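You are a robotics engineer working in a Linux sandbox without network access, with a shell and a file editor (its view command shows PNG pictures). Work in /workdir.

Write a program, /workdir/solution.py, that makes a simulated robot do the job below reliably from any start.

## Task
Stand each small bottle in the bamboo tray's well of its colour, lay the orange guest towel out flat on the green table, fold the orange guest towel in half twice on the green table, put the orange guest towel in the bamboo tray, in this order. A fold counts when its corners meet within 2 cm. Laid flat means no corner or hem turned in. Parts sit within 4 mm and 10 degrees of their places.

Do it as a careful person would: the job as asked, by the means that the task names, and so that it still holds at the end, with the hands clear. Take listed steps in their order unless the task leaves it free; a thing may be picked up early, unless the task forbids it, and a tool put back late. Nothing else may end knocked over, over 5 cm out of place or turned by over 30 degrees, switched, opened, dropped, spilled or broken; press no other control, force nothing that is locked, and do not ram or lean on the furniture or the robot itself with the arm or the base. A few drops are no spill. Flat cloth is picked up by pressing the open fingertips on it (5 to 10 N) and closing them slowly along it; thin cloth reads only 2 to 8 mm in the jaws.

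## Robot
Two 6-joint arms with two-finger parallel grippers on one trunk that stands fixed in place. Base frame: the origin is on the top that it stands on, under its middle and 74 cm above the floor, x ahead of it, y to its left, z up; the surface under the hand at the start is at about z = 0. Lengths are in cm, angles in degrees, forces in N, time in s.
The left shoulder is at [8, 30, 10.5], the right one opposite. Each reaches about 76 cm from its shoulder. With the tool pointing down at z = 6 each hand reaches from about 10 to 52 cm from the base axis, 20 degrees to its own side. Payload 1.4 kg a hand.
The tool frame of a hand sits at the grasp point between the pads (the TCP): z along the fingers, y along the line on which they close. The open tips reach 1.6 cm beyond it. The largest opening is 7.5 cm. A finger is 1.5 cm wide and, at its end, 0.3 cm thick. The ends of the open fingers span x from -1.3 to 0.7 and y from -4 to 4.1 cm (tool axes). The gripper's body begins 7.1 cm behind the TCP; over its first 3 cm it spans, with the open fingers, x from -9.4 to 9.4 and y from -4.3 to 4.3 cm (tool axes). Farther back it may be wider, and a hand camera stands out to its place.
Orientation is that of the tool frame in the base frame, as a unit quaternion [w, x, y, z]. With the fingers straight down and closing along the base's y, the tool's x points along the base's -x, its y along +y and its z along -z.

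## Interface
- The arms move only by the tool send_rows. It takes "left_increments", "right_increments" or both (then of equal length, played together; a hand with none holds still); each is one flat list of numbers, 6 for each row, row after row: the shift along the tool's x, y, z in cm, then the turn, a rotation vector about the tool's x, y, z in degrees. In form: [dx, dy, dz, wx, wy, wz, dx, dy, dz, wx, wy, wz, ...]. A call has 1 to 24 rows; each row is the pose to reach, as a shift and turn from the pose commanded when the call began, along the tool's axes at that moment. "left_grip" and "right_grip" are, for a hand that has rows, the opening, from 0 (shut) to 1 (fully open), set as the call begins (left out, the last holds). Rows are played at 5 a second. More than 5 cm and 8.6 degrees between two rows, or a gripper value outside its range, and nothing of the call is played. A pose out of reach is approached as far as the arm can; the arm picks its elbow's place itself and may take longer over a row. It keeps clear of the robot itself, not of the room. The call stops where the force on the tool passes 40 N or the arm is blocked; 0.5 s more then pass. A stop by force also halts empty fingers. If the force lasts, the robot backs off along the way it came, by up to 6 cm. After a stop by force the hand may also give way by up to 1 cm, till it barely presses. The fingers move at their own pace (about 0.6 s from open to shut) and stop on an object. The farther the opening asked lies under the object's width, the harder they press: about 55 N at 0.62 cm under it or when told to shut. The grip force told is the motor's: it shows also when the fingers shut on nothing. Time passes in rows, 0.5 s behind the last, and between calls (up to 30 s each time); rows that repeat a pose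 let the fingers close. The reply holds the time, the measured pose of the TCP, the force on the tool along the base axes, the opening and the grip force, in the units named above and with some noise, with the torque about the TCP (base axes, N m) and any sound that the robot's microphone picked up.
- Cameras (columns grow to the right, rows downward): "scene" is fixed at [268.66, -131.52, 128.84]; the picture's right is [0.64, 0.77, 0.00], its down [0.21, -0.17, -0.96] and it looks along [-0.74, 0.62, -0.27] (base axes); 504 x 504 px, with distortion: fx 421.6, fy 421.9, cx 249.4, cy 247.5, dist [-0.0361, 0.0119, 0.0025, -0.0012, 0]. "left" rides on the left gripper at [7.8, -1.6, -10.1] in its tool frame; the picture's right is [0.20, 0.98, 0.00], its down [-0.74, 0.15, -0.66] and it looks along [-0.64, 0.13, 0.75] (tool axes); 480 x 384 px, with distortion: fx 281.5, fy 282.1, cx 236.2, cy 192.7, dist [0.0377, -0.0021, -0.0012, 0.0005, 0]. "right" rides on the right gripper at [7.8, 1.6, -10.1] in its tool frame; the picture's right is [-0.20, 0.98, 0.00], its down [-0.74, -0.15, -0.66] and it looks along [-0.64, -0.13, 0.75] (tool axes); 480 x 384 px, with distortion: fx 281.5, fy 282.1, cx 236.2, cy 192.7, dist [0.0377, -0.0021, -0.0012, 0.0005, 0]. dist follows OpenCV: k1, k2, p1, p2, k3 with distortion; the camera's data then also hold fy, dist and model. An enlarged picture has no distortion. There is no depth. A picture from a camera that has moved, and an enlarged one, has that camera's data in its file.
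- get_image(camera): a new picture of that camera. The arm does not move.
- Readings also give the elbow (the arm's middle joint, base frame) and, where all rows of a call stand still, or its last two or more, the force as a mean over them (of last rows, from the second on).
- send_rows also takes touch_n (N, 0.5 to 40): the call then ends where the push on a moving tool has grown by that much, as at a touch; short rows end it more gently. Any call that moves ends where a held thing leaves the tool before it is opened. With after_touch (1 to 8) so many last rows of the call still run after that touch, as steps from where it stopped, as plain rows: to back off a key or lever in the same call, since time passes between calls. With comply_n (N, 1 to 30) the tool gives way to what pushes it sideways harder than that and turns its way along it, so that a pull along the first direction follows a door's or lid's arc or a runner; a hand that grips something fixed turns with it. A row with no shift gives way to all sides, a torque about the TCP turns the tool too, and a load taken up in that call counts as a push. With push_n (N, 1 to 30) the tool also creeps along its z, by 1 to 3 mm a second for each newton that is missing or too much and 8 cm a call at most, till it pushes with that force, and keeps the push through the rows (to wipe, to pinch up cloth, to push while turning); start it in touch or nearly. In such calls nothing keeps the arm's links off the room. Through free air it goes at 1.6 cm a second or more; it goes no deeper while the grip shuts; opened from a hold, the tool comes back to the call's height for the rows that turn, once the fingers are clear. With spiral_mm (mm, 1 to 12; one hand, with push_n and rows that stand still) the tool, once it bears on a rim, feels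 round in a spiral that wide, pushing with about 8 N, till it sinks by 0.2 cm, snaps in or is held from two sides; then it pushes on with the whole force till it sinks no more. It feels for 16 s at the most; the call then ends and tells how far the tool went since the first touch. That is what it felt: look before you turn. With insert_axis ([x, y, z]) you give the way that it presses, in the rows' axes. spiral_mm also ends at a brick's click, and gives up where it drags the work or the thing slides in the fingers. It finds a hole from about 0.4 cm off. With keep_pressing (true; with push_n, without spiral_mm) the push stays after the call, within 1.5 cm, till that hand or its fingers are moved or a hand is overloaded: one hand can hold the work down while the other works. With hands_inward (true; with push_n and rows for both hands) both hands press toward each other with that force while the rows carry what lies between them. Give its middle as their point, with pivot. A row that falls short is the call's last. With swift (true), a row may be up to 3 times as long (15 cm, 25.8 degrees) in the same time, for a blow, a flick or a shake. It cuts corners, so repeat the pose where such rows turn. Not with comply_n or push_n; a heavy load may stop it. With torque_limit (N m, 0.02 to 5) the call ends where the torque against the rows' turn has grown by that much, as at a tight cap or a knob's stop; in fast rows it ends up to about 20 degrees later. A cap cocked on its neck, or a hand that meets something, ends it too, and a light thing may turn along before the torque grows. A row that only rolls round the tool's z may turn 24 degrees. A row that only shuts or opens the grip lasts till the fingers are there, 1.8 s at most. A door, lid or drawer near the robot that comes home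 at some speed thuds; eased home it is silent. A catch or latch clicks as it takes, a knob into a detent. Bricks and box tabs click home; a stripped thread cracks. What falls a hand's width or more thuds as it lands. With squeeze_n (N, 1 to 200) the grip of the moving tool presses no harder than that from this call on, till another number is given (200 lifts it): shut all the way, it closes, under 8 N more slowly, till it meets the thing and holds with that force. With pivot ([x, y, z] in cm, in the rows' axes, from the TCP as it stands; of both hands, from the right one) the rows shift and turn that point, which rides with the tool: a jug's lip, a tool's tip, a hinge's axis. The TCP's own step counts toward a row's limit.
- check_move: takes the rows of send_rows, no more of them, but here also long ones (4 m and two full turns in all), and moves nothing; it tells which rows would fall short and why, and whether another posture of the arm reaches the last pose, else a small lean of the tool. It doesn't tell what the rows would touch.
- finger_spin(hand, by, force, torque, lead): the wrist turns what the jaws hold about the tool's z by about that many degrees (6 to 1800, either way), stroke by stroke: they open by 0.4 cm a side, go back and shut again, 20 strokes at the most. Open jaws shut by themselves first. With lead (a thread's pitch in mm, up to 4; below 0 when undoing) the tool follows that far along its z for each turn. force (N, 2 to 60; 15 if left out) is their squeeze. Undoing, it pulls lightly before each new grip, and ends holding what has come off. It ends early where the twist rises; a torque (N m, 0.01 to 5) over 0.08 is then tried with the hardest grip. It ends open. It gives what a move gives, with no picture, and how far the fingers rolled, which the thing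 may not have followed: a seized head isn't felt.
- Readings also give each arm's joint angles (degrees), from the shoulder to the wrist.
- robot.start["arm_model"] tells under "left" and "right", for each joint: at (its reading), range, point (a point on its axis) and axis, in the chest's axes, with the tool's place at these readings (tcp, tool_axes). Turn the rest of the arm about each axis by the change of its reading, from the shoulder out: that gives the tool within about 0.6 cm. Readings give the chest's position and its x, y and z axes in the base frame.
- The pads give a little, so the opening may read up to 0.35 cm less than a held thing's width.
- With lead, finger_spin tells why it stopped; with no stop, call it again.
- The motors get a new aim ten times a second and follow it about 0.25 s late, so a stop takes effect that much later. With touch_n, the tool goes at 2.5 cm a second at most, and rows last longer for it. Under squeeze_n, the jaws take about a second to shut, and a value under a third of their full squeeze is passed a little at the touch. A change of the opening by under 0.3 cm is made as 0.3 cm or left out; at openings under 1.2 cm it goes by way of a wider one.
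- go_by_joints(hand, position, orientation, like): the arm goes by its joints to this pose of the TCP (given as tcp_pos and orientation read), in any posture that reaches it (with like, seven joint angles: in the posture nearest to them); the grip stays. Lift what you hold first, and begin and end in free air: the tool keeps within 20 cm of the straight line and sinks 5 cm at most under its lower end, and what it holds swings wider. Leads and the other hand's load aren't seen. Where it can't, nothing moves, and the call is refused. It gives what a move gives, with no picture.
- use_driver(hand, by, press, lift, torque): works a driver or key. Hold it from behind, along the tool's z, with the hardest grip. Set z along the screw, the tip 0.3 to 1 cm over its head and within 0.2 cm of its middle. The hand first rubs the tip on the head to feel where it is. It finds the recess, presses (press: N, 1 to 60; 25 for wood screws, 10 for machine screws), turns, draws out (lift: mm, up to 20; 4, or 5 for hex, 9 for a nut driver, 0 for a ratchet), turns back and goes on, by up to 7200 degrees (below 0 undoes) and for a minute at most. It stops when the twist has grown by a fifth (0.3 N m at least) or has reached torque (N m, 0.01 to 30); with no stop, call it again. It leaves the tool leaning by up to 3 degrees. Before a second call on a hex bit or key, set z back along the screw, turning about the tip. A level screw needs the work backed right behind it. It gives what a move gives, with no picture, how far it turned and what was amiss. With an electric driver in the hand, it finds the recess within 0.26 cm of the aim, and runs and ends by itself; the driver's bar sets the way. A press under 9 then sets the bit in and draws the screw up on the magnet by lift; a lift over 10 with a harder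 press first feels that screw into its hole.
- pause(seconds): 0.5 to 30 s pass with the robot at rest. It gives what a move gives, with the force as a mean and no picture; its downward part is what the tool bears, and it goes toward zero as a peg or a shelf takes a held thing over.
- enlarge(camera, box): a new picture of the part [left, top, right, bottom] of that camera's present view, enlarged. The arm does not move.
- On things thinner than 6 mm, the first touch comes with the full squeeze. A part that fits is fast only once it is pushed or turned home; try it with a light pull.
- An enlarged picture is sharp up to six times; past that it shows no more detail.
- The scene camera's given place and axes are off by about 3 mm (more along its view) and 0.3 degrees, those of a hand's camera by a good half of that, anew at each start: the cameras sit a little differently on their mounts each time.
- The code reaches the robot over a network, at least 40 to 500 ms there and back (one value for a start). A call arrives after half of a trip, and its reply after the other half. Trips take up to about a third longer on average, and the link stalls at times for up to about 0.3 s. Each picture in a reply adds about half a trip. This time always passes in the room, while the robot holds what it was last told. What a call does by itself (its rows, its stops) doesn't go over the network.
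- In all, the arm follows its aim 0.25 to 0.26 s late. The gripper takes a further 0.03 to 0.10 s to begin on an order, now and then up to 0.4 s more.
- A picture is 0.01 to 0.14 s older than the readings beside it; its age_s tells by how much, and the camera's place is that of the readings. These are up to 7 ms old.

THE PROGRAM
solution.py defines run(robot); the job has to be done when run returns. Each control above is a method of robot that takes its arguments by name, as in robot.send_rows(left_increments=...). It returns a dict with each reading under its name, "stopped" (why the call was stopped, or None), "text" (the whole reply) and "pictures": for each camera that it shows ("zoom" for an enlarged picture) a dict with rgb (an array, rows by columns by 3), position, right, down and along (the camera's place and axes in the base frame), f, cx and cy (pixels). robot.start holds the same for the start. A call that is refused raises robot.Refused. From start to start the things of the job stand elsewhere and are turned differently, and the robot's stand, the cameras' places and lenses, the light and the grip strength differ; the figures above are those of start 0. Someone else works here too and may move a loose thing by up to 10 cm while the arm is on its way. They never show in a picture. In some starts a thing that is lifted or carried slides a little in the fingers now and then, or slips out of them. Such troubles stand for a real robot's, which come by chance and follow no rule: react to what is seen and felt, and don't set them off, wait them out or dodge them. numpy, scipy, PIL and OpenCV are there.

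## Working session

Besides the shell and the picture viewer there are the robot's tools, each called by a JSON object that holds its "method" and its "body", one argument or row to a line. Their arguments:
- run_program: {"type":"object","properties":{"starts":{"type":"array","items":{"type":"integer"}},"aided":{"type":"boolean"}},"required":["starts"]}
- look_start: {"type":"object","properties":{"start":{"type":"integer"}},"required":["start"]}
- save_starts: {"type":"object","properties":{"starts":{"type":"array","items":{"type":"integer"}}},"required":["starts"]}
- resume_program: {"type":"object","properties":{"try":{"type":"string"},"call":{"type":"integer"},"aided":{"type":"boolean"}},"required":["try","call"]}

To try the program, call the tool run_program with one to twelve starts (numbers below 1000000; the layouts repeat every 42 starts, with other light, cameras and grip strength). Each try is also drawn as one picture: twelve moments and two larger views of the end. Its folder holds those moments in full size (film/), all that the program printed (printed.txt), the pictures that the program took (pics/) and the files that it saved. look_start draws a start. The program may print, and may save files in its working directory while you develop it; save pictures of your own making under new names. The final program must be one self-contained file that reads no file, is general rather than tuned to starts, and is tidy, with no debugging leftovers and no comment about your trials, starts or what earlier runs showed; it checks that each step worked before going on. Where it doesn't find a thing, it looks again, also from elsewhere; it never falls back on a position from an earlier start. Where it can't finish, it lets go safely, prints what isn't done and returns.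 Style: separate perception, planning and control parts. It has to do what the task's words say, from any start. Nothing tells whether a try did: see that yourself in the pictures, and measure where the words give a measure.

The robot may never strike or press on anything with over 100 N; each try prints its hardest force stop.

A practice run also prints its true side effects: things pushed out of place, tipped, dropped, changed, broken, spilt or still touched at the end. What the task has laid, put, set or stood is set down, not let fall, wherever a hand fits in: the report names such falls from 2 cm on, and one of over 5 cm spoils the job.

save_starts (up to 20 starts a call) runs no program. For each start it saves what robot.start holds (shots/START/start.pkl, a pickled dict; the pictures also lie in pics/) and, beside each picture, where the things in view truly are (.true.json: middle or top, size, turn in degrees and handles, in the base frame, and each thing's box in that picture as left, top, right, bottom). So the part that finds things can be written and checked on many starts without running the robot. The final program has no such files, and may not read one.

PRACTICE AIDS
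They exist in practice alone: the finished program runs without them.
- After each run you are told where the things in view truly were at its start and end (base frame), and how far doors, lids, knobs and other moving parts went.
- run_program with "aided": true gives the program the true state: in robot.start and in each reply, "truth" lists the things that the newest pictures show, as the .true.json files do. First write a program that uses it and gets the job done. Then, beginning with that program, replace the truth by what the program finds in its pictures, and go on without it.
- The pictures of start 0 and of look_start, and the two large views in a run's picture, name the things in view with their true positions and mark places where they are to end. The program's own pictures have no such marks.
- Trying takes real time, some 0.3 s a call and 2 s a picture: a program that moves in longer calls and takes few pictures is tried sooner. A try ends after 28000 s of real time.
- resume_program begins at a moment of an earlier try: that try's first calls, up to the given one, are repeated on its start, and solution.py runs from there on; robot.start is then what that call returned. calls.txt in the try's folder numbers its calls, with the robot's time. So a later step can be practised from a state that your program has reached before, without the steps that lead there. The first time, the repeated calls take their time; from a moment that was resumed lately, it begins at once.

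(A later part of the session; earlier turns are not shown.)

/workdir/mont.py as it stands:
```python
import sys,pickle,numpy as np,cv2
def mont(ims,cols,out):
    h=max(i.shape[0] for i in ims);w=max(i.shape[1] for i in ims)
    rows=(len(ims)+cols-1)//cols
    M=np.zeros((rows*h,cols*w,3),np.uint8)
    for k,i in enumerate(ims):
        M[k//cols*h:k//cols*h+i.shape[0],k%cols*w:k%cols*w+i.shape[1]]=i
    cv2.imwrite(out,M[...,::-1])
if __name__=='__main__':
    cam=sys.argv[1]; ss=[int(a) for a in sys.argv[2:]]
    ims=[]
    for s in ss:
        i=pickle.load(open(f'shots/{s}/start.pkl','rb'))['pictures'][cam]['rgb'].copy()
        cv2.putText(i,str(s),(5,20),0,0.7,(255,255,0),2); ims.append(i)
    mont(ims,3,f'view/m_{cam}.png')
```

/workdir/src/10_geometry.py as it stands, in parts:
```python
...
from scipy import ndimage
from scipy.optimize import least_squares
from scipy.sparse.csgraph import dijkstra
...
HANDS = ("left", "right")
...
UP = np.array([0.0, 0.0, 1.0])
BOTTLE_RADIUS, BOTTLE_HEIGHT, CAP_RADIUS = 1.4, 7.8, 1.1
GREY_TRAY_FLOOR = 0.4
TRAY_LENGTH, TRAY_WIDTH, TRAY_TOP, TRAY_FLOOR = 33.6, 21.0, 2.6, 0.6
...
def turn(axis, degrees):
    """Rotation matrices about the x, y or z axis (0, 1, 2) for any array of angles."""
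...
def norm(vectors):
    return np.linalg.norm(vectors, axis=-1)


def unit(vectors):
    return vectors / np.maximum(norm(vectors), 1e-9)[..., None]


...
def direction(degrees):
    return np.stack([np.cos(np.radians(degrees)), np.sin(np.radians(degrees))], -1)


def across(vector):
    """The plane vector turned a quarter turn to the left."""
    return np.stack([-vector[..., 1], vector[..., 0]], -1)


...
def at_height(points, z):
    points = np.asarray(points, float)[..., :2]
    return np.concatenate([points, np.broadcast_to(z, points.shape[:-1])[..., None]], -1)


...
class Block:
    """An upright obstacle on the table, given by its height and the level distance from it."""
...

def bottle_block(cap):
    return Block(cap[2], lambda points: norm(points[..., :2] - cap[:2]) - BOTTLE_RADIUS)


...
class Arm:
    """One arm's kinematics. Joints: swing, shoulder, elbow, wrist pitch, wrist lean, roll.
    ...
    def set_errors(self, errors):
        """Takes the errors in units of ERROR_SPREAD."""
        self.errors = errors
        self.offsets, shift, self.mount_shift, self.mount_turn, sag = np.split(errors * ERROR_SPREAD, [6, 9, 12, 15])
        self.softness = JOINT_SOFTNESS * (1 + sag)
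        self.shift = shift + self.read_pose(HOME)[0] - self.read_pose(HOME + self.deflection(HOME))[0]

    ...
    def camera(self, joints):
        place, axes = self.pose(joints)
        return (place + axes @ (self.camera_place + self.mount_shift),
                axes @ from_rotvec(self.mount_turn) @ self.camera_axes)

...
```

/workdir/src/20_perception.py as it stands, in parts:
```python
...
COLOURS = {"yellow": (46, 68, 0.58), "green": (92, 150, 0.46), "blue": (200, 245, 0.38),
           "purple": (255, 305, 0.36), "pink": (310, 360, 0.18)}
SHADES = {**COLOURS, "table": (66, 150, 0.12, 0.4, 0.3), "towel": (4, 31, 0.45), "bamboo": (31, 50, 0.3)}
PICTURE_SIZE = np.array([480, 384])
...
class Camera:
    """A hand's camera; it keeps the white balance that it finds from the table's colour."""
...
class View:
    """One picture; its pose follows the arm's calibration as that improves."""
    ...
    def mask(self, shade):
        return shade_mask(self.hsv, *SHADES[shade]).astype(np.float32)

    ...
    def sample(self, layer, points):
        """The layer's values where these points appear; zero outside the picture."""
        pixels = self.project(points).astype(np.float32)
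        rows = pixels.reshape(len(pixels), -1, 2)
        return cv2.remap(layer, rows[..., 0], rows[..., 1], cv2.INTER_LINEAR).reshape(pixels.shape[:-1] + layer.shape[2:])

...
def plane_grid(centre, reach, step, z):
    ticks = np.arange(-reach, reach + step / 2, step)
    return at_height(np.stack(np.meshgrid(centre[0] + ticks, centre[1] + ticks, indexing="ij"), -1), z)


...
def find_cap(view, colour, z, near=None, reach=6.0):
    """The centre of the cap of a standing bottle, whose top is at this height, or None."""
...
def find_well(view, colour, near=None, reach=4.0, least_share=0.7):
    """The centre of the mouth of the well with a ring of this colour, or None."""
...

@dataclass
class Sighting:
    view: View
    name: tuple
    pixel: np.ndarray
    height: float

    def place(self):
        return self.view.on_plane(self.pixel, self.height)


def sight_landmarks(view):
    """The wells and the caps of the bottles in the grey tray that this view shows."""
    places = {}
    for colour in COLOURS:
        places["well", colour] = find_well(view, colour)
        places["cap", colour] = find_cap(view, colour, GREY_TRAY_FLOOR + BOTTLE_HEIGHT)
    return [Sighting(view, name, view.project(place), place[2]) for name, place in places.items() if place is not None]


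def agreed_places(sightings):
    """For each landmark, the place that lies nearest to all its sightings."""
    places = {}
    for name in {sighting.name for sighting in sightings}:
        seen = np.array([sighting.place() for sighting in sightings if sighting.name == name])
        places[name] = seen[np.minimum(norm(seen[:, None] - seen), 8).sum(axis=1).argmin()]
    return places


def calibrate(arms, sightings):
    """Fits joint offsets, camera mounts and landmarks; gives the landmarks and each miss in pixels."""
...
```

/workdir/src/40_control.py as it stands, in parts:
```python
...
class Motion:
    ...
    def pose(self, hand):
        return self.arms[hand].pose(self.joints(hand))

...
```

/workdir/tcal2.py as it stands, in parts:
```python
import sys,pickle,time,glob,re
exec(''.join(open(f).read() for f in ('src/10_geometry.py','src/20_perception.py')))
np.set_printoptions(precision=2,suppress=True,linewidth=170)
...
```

View /workdir/view/m.png

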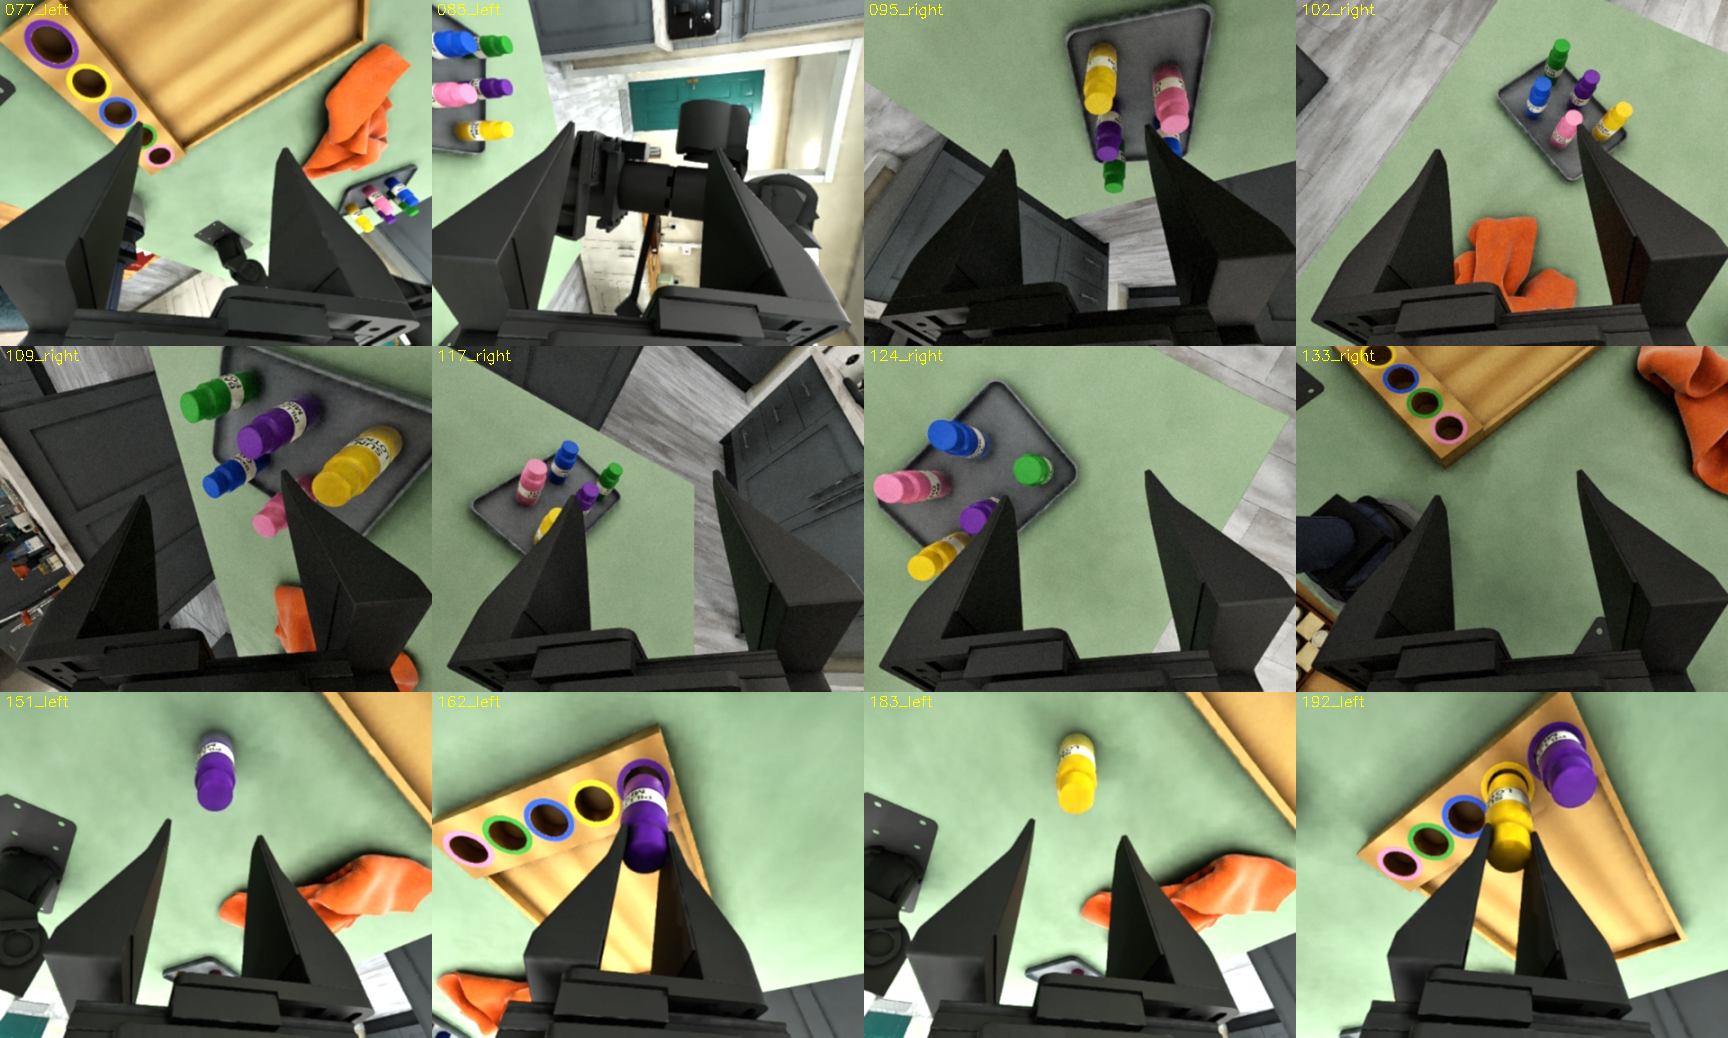

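```bash
cd /workdir; cat > off.py <<'EOF'
import sys,pickle,time,glob,re,os
_src=''.join(open(f).read() for f in sorted(glob.glob('/workdir/src/[0-9]*.py')))
exec(_src,globals())
np.set_printoptions(precision=2,suppress=True,linewidth=170)
from mont import mont
def load(run,cal=True,upto=10**9):
    start,log=pickle.load(open(f'/workdir/runs/{run}/log.pkl','rb'));arms={h:Arm(h,start) for h in HANDS};cams={h:Camera(arms[h],start['pictures'][h]) for h in HANDS}
    V=[]
    for h,r in log:
        v=View(cams[h],r['pictures'][h]);v.n=r.get('n',0);v.truth=r.get('truth');v.rgb=r['pictures'][h]['rgb'];V.append(v)
    L=None
    f=f'/workdir/runs/{run}/state.pkl'
    if os.path.exists(f):
        st=pickle.load(open(f,'rb'))
        for h in HANDS: arms[h].set_errors(st['errors'][h])
        L=st
    elif cal:
        S=[s for v in V if v.n<=upto for s in sight_landmarks(v)];L,e=calibrate(list(arms.values()),S)
    return arms,V,L
def u8(v): return (np.clip(v.image,0,1)*255).astype(np.uint8)
EOF
cat > t5.py <<'EOF'
from off import *
arms,V,L=load('019_start32',upto=111)
hs=np.arange(-0.4,8.4,0.2)
for c in COLOURS:
    cap=L['cap',c];prof=[]
    for v in V:
        if v.n>111: continue
        d=v.pose[0]-cap
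        if norm(d)<45 and d[2]/norm(d)<0.8 and find_cap(v,c,8.2,cap,1) is not None:
            u=at_height(unit(d[:2]),0);P=at_height(cap,0.4)+hs[:,None]*UP+u*np.where(hs>6.2,1.1,1.4)[:,None];prof.append(v.sample(v.mask(c),P))
    print(c,len(prof),''.join(str(int(min(9,x*10))) for x in np.mean(prof,0)))
print(hs)
ims=[]
for v in V:
    if 140<v.n<170: ims+=[u8(v),np.dstack([v.mask('yellow')*255]*3).astype(np.uint8)];print(v.n,find_well(v,'yellow',L['well','yellow'],2,0.1))
mont(ims,4,'view/m.png')
EOF
python3 t5.py
```

```text
yellow 4 00000000000000000000000026777777788777779999
green 7 00000000002222100000000159999999999999999999
blue 6 00000001133454100000000179999999999999999999
purple 8 00000111113443330000000027888999999999999999
pink 5 01256666666678750000000168888888999999999999
[-0.4 -0.2  0.   0.2  0.4  0.6  0.8  1.   1.2  1.4  1.6  1.8  2.   2.2  2.4  2.6  2.8  3.   3.2  3.4  3.6  3.8  4.   4.2  4.4  4.6  4.8  5.   5.2  5.4  5.6  5.8  6.
  6.2  6.4  6.6  6.8  7.   7.2  7.4  7.6  7.8  8.   8.2]
141 None
152 None
157 None
160 None
167 None
```

View /workdir/view/m.png

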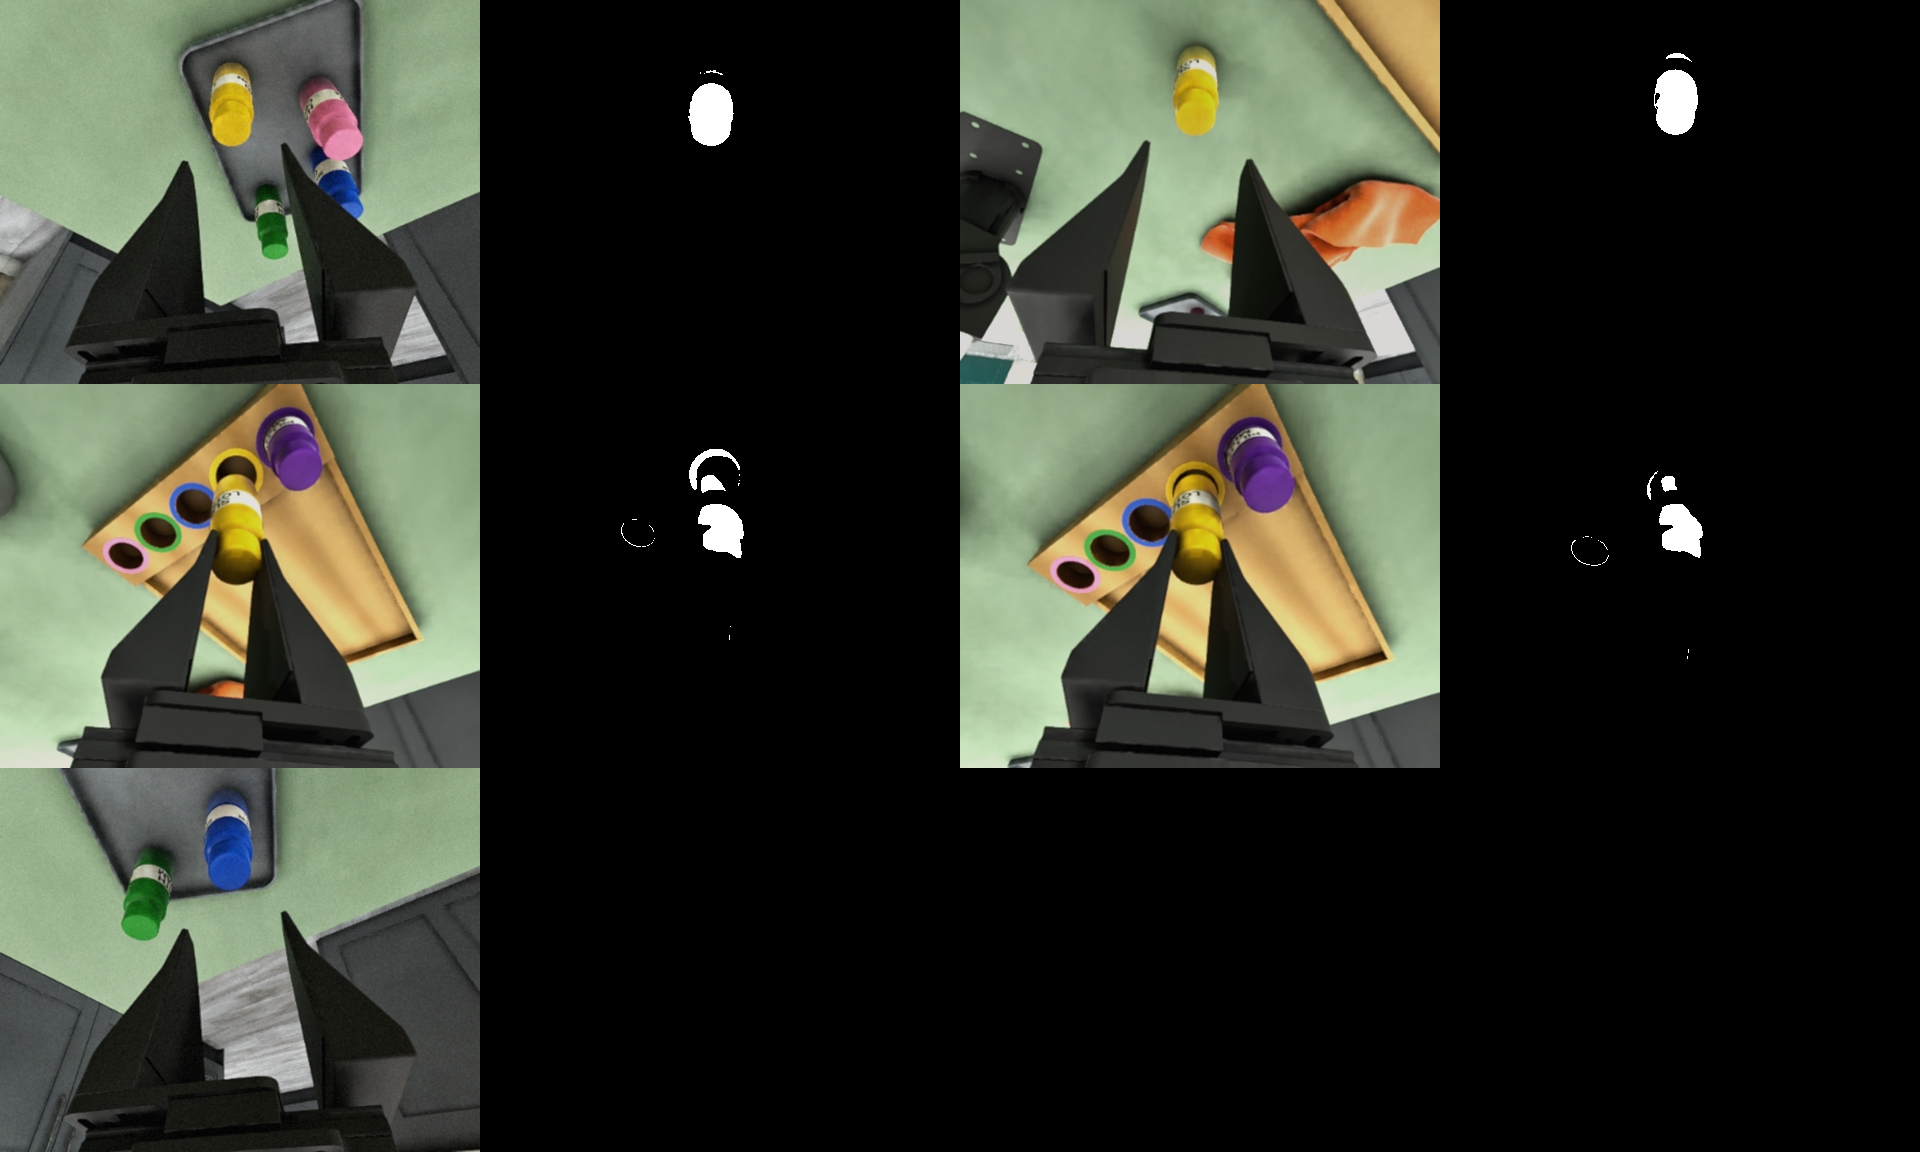

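```bash
cd /workdir; python3 - <<'EOF'
import re
p='src/10_geometry.py';s=open(p).read()
old=s[s.index('def bottle_block(cap):'):s.index('MAST = ')]
new='''@dataclass
class Bottle:
    """The middle of a bottle's foot and its axis: in the base frame, or in that of the hand that holds it."""
    foot: np.ndarray
    axis: np.ndarray

    def point(self, height):
        return self.foot + np.multiply.outer(height, self.axis)

    @property
    def cap(self):
        return self.point(BOTTLE_HEIGHT)

    @property
    def stands(self):
        return self.axis[2] > 0.95

    def block(self):
        spine = self.point(np.linspace(0, BOTTLE_HEIGHT, 1 if self.stands else 7))[:, :2]
        height = self.cap[2] if self.stands else max(self.foot[2], self.cap[2]) + BOTTLE_RADIUS
        return Block(height, lambda points: norm(points[..., None, :2] - spine).min(axis=-1) - BOTTLE_RADIUS)


def bottle_under(cap):
    return Bottle(cap - BOTTLE_HEIGHT * UP, UP)


'''
s=s.replace(old,new);open(p,'w').write(s)

p='src/20_perception.py';s=open(p).read()
s=s.replace('''SHADES = {**COLOURS, "table": (66, 150, 0.12, 0.4, 0.3), "towel": (4, 31, 0.45), "bamboo": (31, 50, 0.3)}''',
'''SHADES = {**COLOURS, "table": (66, 150, 0.12, 0.4, 0.3), "towel": (4, 31, 0.45), "bamboo": (31, 50, 0.3),
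          "label": (-1, 70, -1, 0.25, 0.55)}''')
new='''def fit_bottle(views, colour, near):
    """A bottle in any pose, from where its coloured head and its label show in several views."""
    step = 0.3
    grid = near[None, None, None] * [1, 1, 0] + np.moveaxis(np.mgrid[-10:10:step, -10:10:step, 0:12:step], 0, -1)
    heads, labels = (np.mean([view.sample(view.mask(shade), grid) for view in views], axis=0) for shade in (colour, "label"))
    middle = grid.reshape(-1, 3)[ndimage.gaussian_filter(heads, 3, mode="constant").argmax()]
    bands = ((heads, 0.9, (4.8, 5.4, 6.0), 1), (heads, 0.8, (6.8, 7.5), 1), (labels, 1.0, (2.9, 3.5, 4.1), 0.6),
             (heads, 0.6, (3.2, 3.8), -0.4), (heads, 0.5, (8.3,), -0.4))

    def bottle(values):
        axis = unit(values[3:])
        return Bottle(values[:3] - 6.0 * axis, axis)

    def misfit(values):
        guess, total = bottle(values), 0.0
        ring = direction(np.arange(0, 360, 45)) @ np.linalg.svd(guess.axis[None])[2][1:]
        for votes, radius, heights, weight in bands:
            points = (guess.point(np.array(heights))[:, None] + radius * ring).reshape(-1, 3)
            total -= weight * ndimage.map_coordinates(votes, (points - grid[0, 0, 0]).T / step, order=1).mean()
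        return total

    axes = [UP] + [turn(2, yaw) @ turn(1, tilt) @ UP for yaw in range(0, 360, 15) for tilt in (30, 60, 90, 110)]
    best = min((np.concatenate([middle, axis]) for axis in axes), key=misfit)
    fit = minimize(misfit, best, method="Nelder-Mead", options={"initial_simplex": best + 0.3 * np.eye(7, 6), "maxfev": 400})
    if fit.fun > -1.1:
        return None
    return standing_bottle(views, colour, bottle(fit.x).cap) or bottle(fit.x)


def standing_bottle(views, colour, near):
    """The bottle near a place if the views agree on its cap at the height of one that stands."""
    options = []
    for level in (0.0, GREY_TRAY_FLOOR, TRAY_FLOOR, TRAY_TOP):
        if abs(level + BOTTLE_HEIGHT - near[2]) < 1.2:
            caps = [find_cap(view, colour, level + BOTTLE_HEIGHT, near, 2.5) for view in views]
            caps = np.array([cap for cap in caps if cap is not None])
            if len(caps) > 1:
                options.append((np.median(norm(caps - np.median(caps, axis=0))), np.median(caps, axis=0)))
    spread, cap = min(options, key=lambda option: option[0], default=(np.inf, None))
    return bottle_under(cap) if spread < 0.3 else None


@dataclass
class Sighting:'''
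s=s.replace('@dataclass\nclass Sighting:',new)
open(p,'w').write(s)
p='src/10_geometry.py';s=open(p).read()
s=s.replace('import least_squares','import least_squares, minimize');open(p,'w').write(s)
EOF
cat > t6.py <<'EOF'
from off import *
arms,V,L=load('019_start32',upto=111)
R=[v for v in V if v.camera.arm.hand=='right' and 70<v.n<108]
print(len(R))
import scipy.optimize
_m=minimize
def minimize(*a,**k):
    r=_m(*a,**k);print('   fun',round(r.fun,2),r.x[:3],unit(r.x[3:]));return r
import off;off.minimize=minimize
for c in COLOURS:
    for sub in (R[0:4],R[4:8]):
        t=time.time();b=fit_bottle(sub,c,L['cap',c]+[2,-3,0]);print(c,b and (b.cap-L['cap',c],b.axis),round(time.time()-t,2))
EOF
python3 t6.py
```

```text
10
   fun -1.66 [ 35.99 -47.9    6.74] [-0.01 -0.84  0.55]
yellow (array([-0.03, -0.1 ,  0.  ]), array([0., 0., 1.])) 0.56
   fun -1.45 [ 36.28 -47.61   5.63] [0.76 0.29 0.58]
yellow (array([ 0.21,  0.15, -0.4 ]), array([0., 0., 1.])) 0.42
   fun -1.78 [ 47.29 -53.12   6.3 ] [ 0.62 -0.49  0.62]
green (array([-0.05, -0.  ,  0.  ]), array([0., 0., 1.])) 0.57
   fun -1.98 [ 47.01 -53.06   6.42] [ 0.61 -0.14  0.78]
green (array([-0.38, -0.04,  0.2 ]), array([0., 0., 1.])) 0.55
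   fun -1.52 [ 47.27 -46.05   5.69] [-0.83 -0.11 -0.55]
blue (array([-1.26, -0.06, -3.5 ]), array([-0.83, -0.11, -0.55])) 0.36
   fun -1.95 [ 46.97 -46.14   6.23] [ 0.71 -0.03  0.7 ]
blue (array([-0.38, -0.14,  0.2 ]), array([0., 0., 1.])) 0.59
   fun -1.51 [ 41.94 -50.98   5.75] [-0.3   0.73 -0.62]
purple (array([-0.27,  0.88, -3.56]), array([-0.3 ,  0.73, -0.62])) 0.42
   fun -1.9 [ 41.69 -50.59   6.21] [0.7  0.09 0.71]
purple (array([-0.19, -0.05,  0.2 ]), array([0., 0., 1.])) 0.57
   fun -1.75 [ 41.82 -43.71   5.68] [-0.76  0.47 -0.45]
pink (array([-0.95,  0.81, -3.33]), array([-0.76,  0.47, -0.45])) 0.41
   fun -1.71 [ 40.86 -43.85   6.97] [ 0.63 -0.02  0.77]
pink (array([-0.18, -0.13,  0.2 ]), array([0., 0., 1.])) 0.56
```

```bash
cd /workdir; python3 - <<'EOF'
p='src/20_perception.py';s=open(p).read()
old=s[s.index('def fit_bottle('):s.index('@dataclass\nclass Sighting:')]
new='''def triangulate(origins, targets):
    """The point nearest to the lines of sight, and its distance from each."""
    rays = unit(targets - origins)
    squash = np.eye(3) - rays[:, :, None] * rays[:, None]
    point = np.linalg.lstsq(squash.sum(axis=0), np.einsum("nij,nj->i", squash, origins), rcond=None)[0]
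    return point, norm(np.einsum("nij,nj->ni", squash, point - origins))


def find_standing_bottle(views, colour, near):
    """The bottle near a place, if several views agree on a cap at the height of one that stands."""
    cap, reach = at_height(near, BOTTLE_HEIGHT + GREY_TRAY_FLOOR), 10.0
    for _ in range(2):
        seen = [(view.pose[0], find_cap(view, colour, cap[2], cap, reach)) for view in views]
        seen = np.array([pair for pair in seen if pair[1] is not None])
        if len(seen) < 2:
            return None
        cap, misses = triangulate(seen[:, 0], seen[:, 1])
        while misses.max() > 0.35 and len(seen) > 2:
            seen = np.delete(seen, misses.argmax(), axis=0)
            cap, misses = triangulate(seen[:, 0], seen[:, 1])
        levels = np.array([0.0, GREY_TRAY_FLOOR, TRAY_FLOOR, TRAY_TOP]) + BOTTLE_HEIGHT
        level = levels[np.abs(levels - cap[2]).argmin()]
        if misses.max() > 0.35 or abs(level - cap[2]) > 1.0:
            return None
        cap, reach = at_height(cap, level), 2.5
    return bottle_under(cap)


def find_lying_bottle(views, colour, near):
    """The bottle near a place, matched by its coloured head and its label as they look from above."""
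    step, height = 0.2, BOTTLE_RADIUS + 0.3
    grid = plane_grid(near, 12, step, height)
    heads, labels = (np.mean([view.sample(view.mask(shade), grid) for view in views], axis=0) for shade in (colour, "label"))
    offsets = plane_grid((0, 0), 5, step, 0)[..., :2]
    found = []
    for yaw in range(0, 360, 4):
        length, side = offsets @ direction(yaw) + BOTTLE_HEIGHT / 2, np.abs(offsets @ across(direction(yaw)))
        within = side < np.where(length > 6.2, CAP_RADIUS, BOTTLE_RADIUS)
        head, label, foot = (within & (length > low) & (length < high) for low, high in ((4.5, 7.8), (2.5, 4.4), (0, 2.4)))
        kernel = np.where(head, 1.0, np.where(foot, 0.2, -0.5)) / head.sum()
        scores = cv2.filter2D(heads, -1, kernel, borderType=0) + cv2.filter2D(labels, -1, 0.4 * label / label.sum(), borderType=0)
        axis = at_height(direction(yaw), 0)
        found.append((scores.max(), Bottle(grid.reshape(-1, 3)[scores.argmax()] - axis * BOTTLE_HEIGHT / 2, axis)))
    score, bottle = max(found, key=lambda entry: entry[0])
    return bottle if score > 0.55 else None


'''
s=s.replace(old,new);open(p,'w').write(s)
p='src/10_geometry.py';s=open(p).read()
s=s.replace('import least_squares, minimize','import least_squares');open(p,'w').write(s)
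EOF
cat > t6.py <<'EOF'
from off import *
arms,V,L=load('019_start32',upto=111)
R=[v for v in V if v.camera.arm.hand=='right' and 70<v.n<108]
for c in COLOURS:
    for sub in (R[0:4],R[4:8]):
        t=time.time();b=find_standing_bottle(sub,c,L['cap',c]+[2,-3,0]);print(c,b and (b.cap-L['cap',c],b.axis),round(time.time()-t,2),find_lying_bottle(sub,c,L['cap',c]))
EOF
python3 t6.py
```

```text
yellow (array([-0.02, -0.05,  0.  ]), array([0., 0., 1.])) 0.12 None
yellow (array([-0.12, -0.09,  0.2 ]), array([0., 0., 1.])) 0.06 None
green (array([-0.01, -0.06,  0.  ]), array([0., 0., 1.])) 0.11 None
green (array([-0.07, -0.07,  0.  ]), array([0., 0., 1.])) 0.09 None
blue (array([-0.01, -0.05,  0.  ]), array([0., 0., 1.])) 0.08 None
blue (array([-0.07, -0.07,  0.  ]), array([0., 0., 1.])) 0.09 None
purple (array([-0.02, -0.08,  0.  ]), array([0., 0., 1.])) 0.07 None
purple (array([-0.04, -0.05,  0.  ]), array([0., 0., 1.])) 0.09 None
pink (array([-0.03, -0.05,  0.  ]), array([0., 0., 1.])) 0.09 None
pink (array([-0.17, -0.12,  0.2 ]), array([0., 0., 1.])) 0.09 None
```

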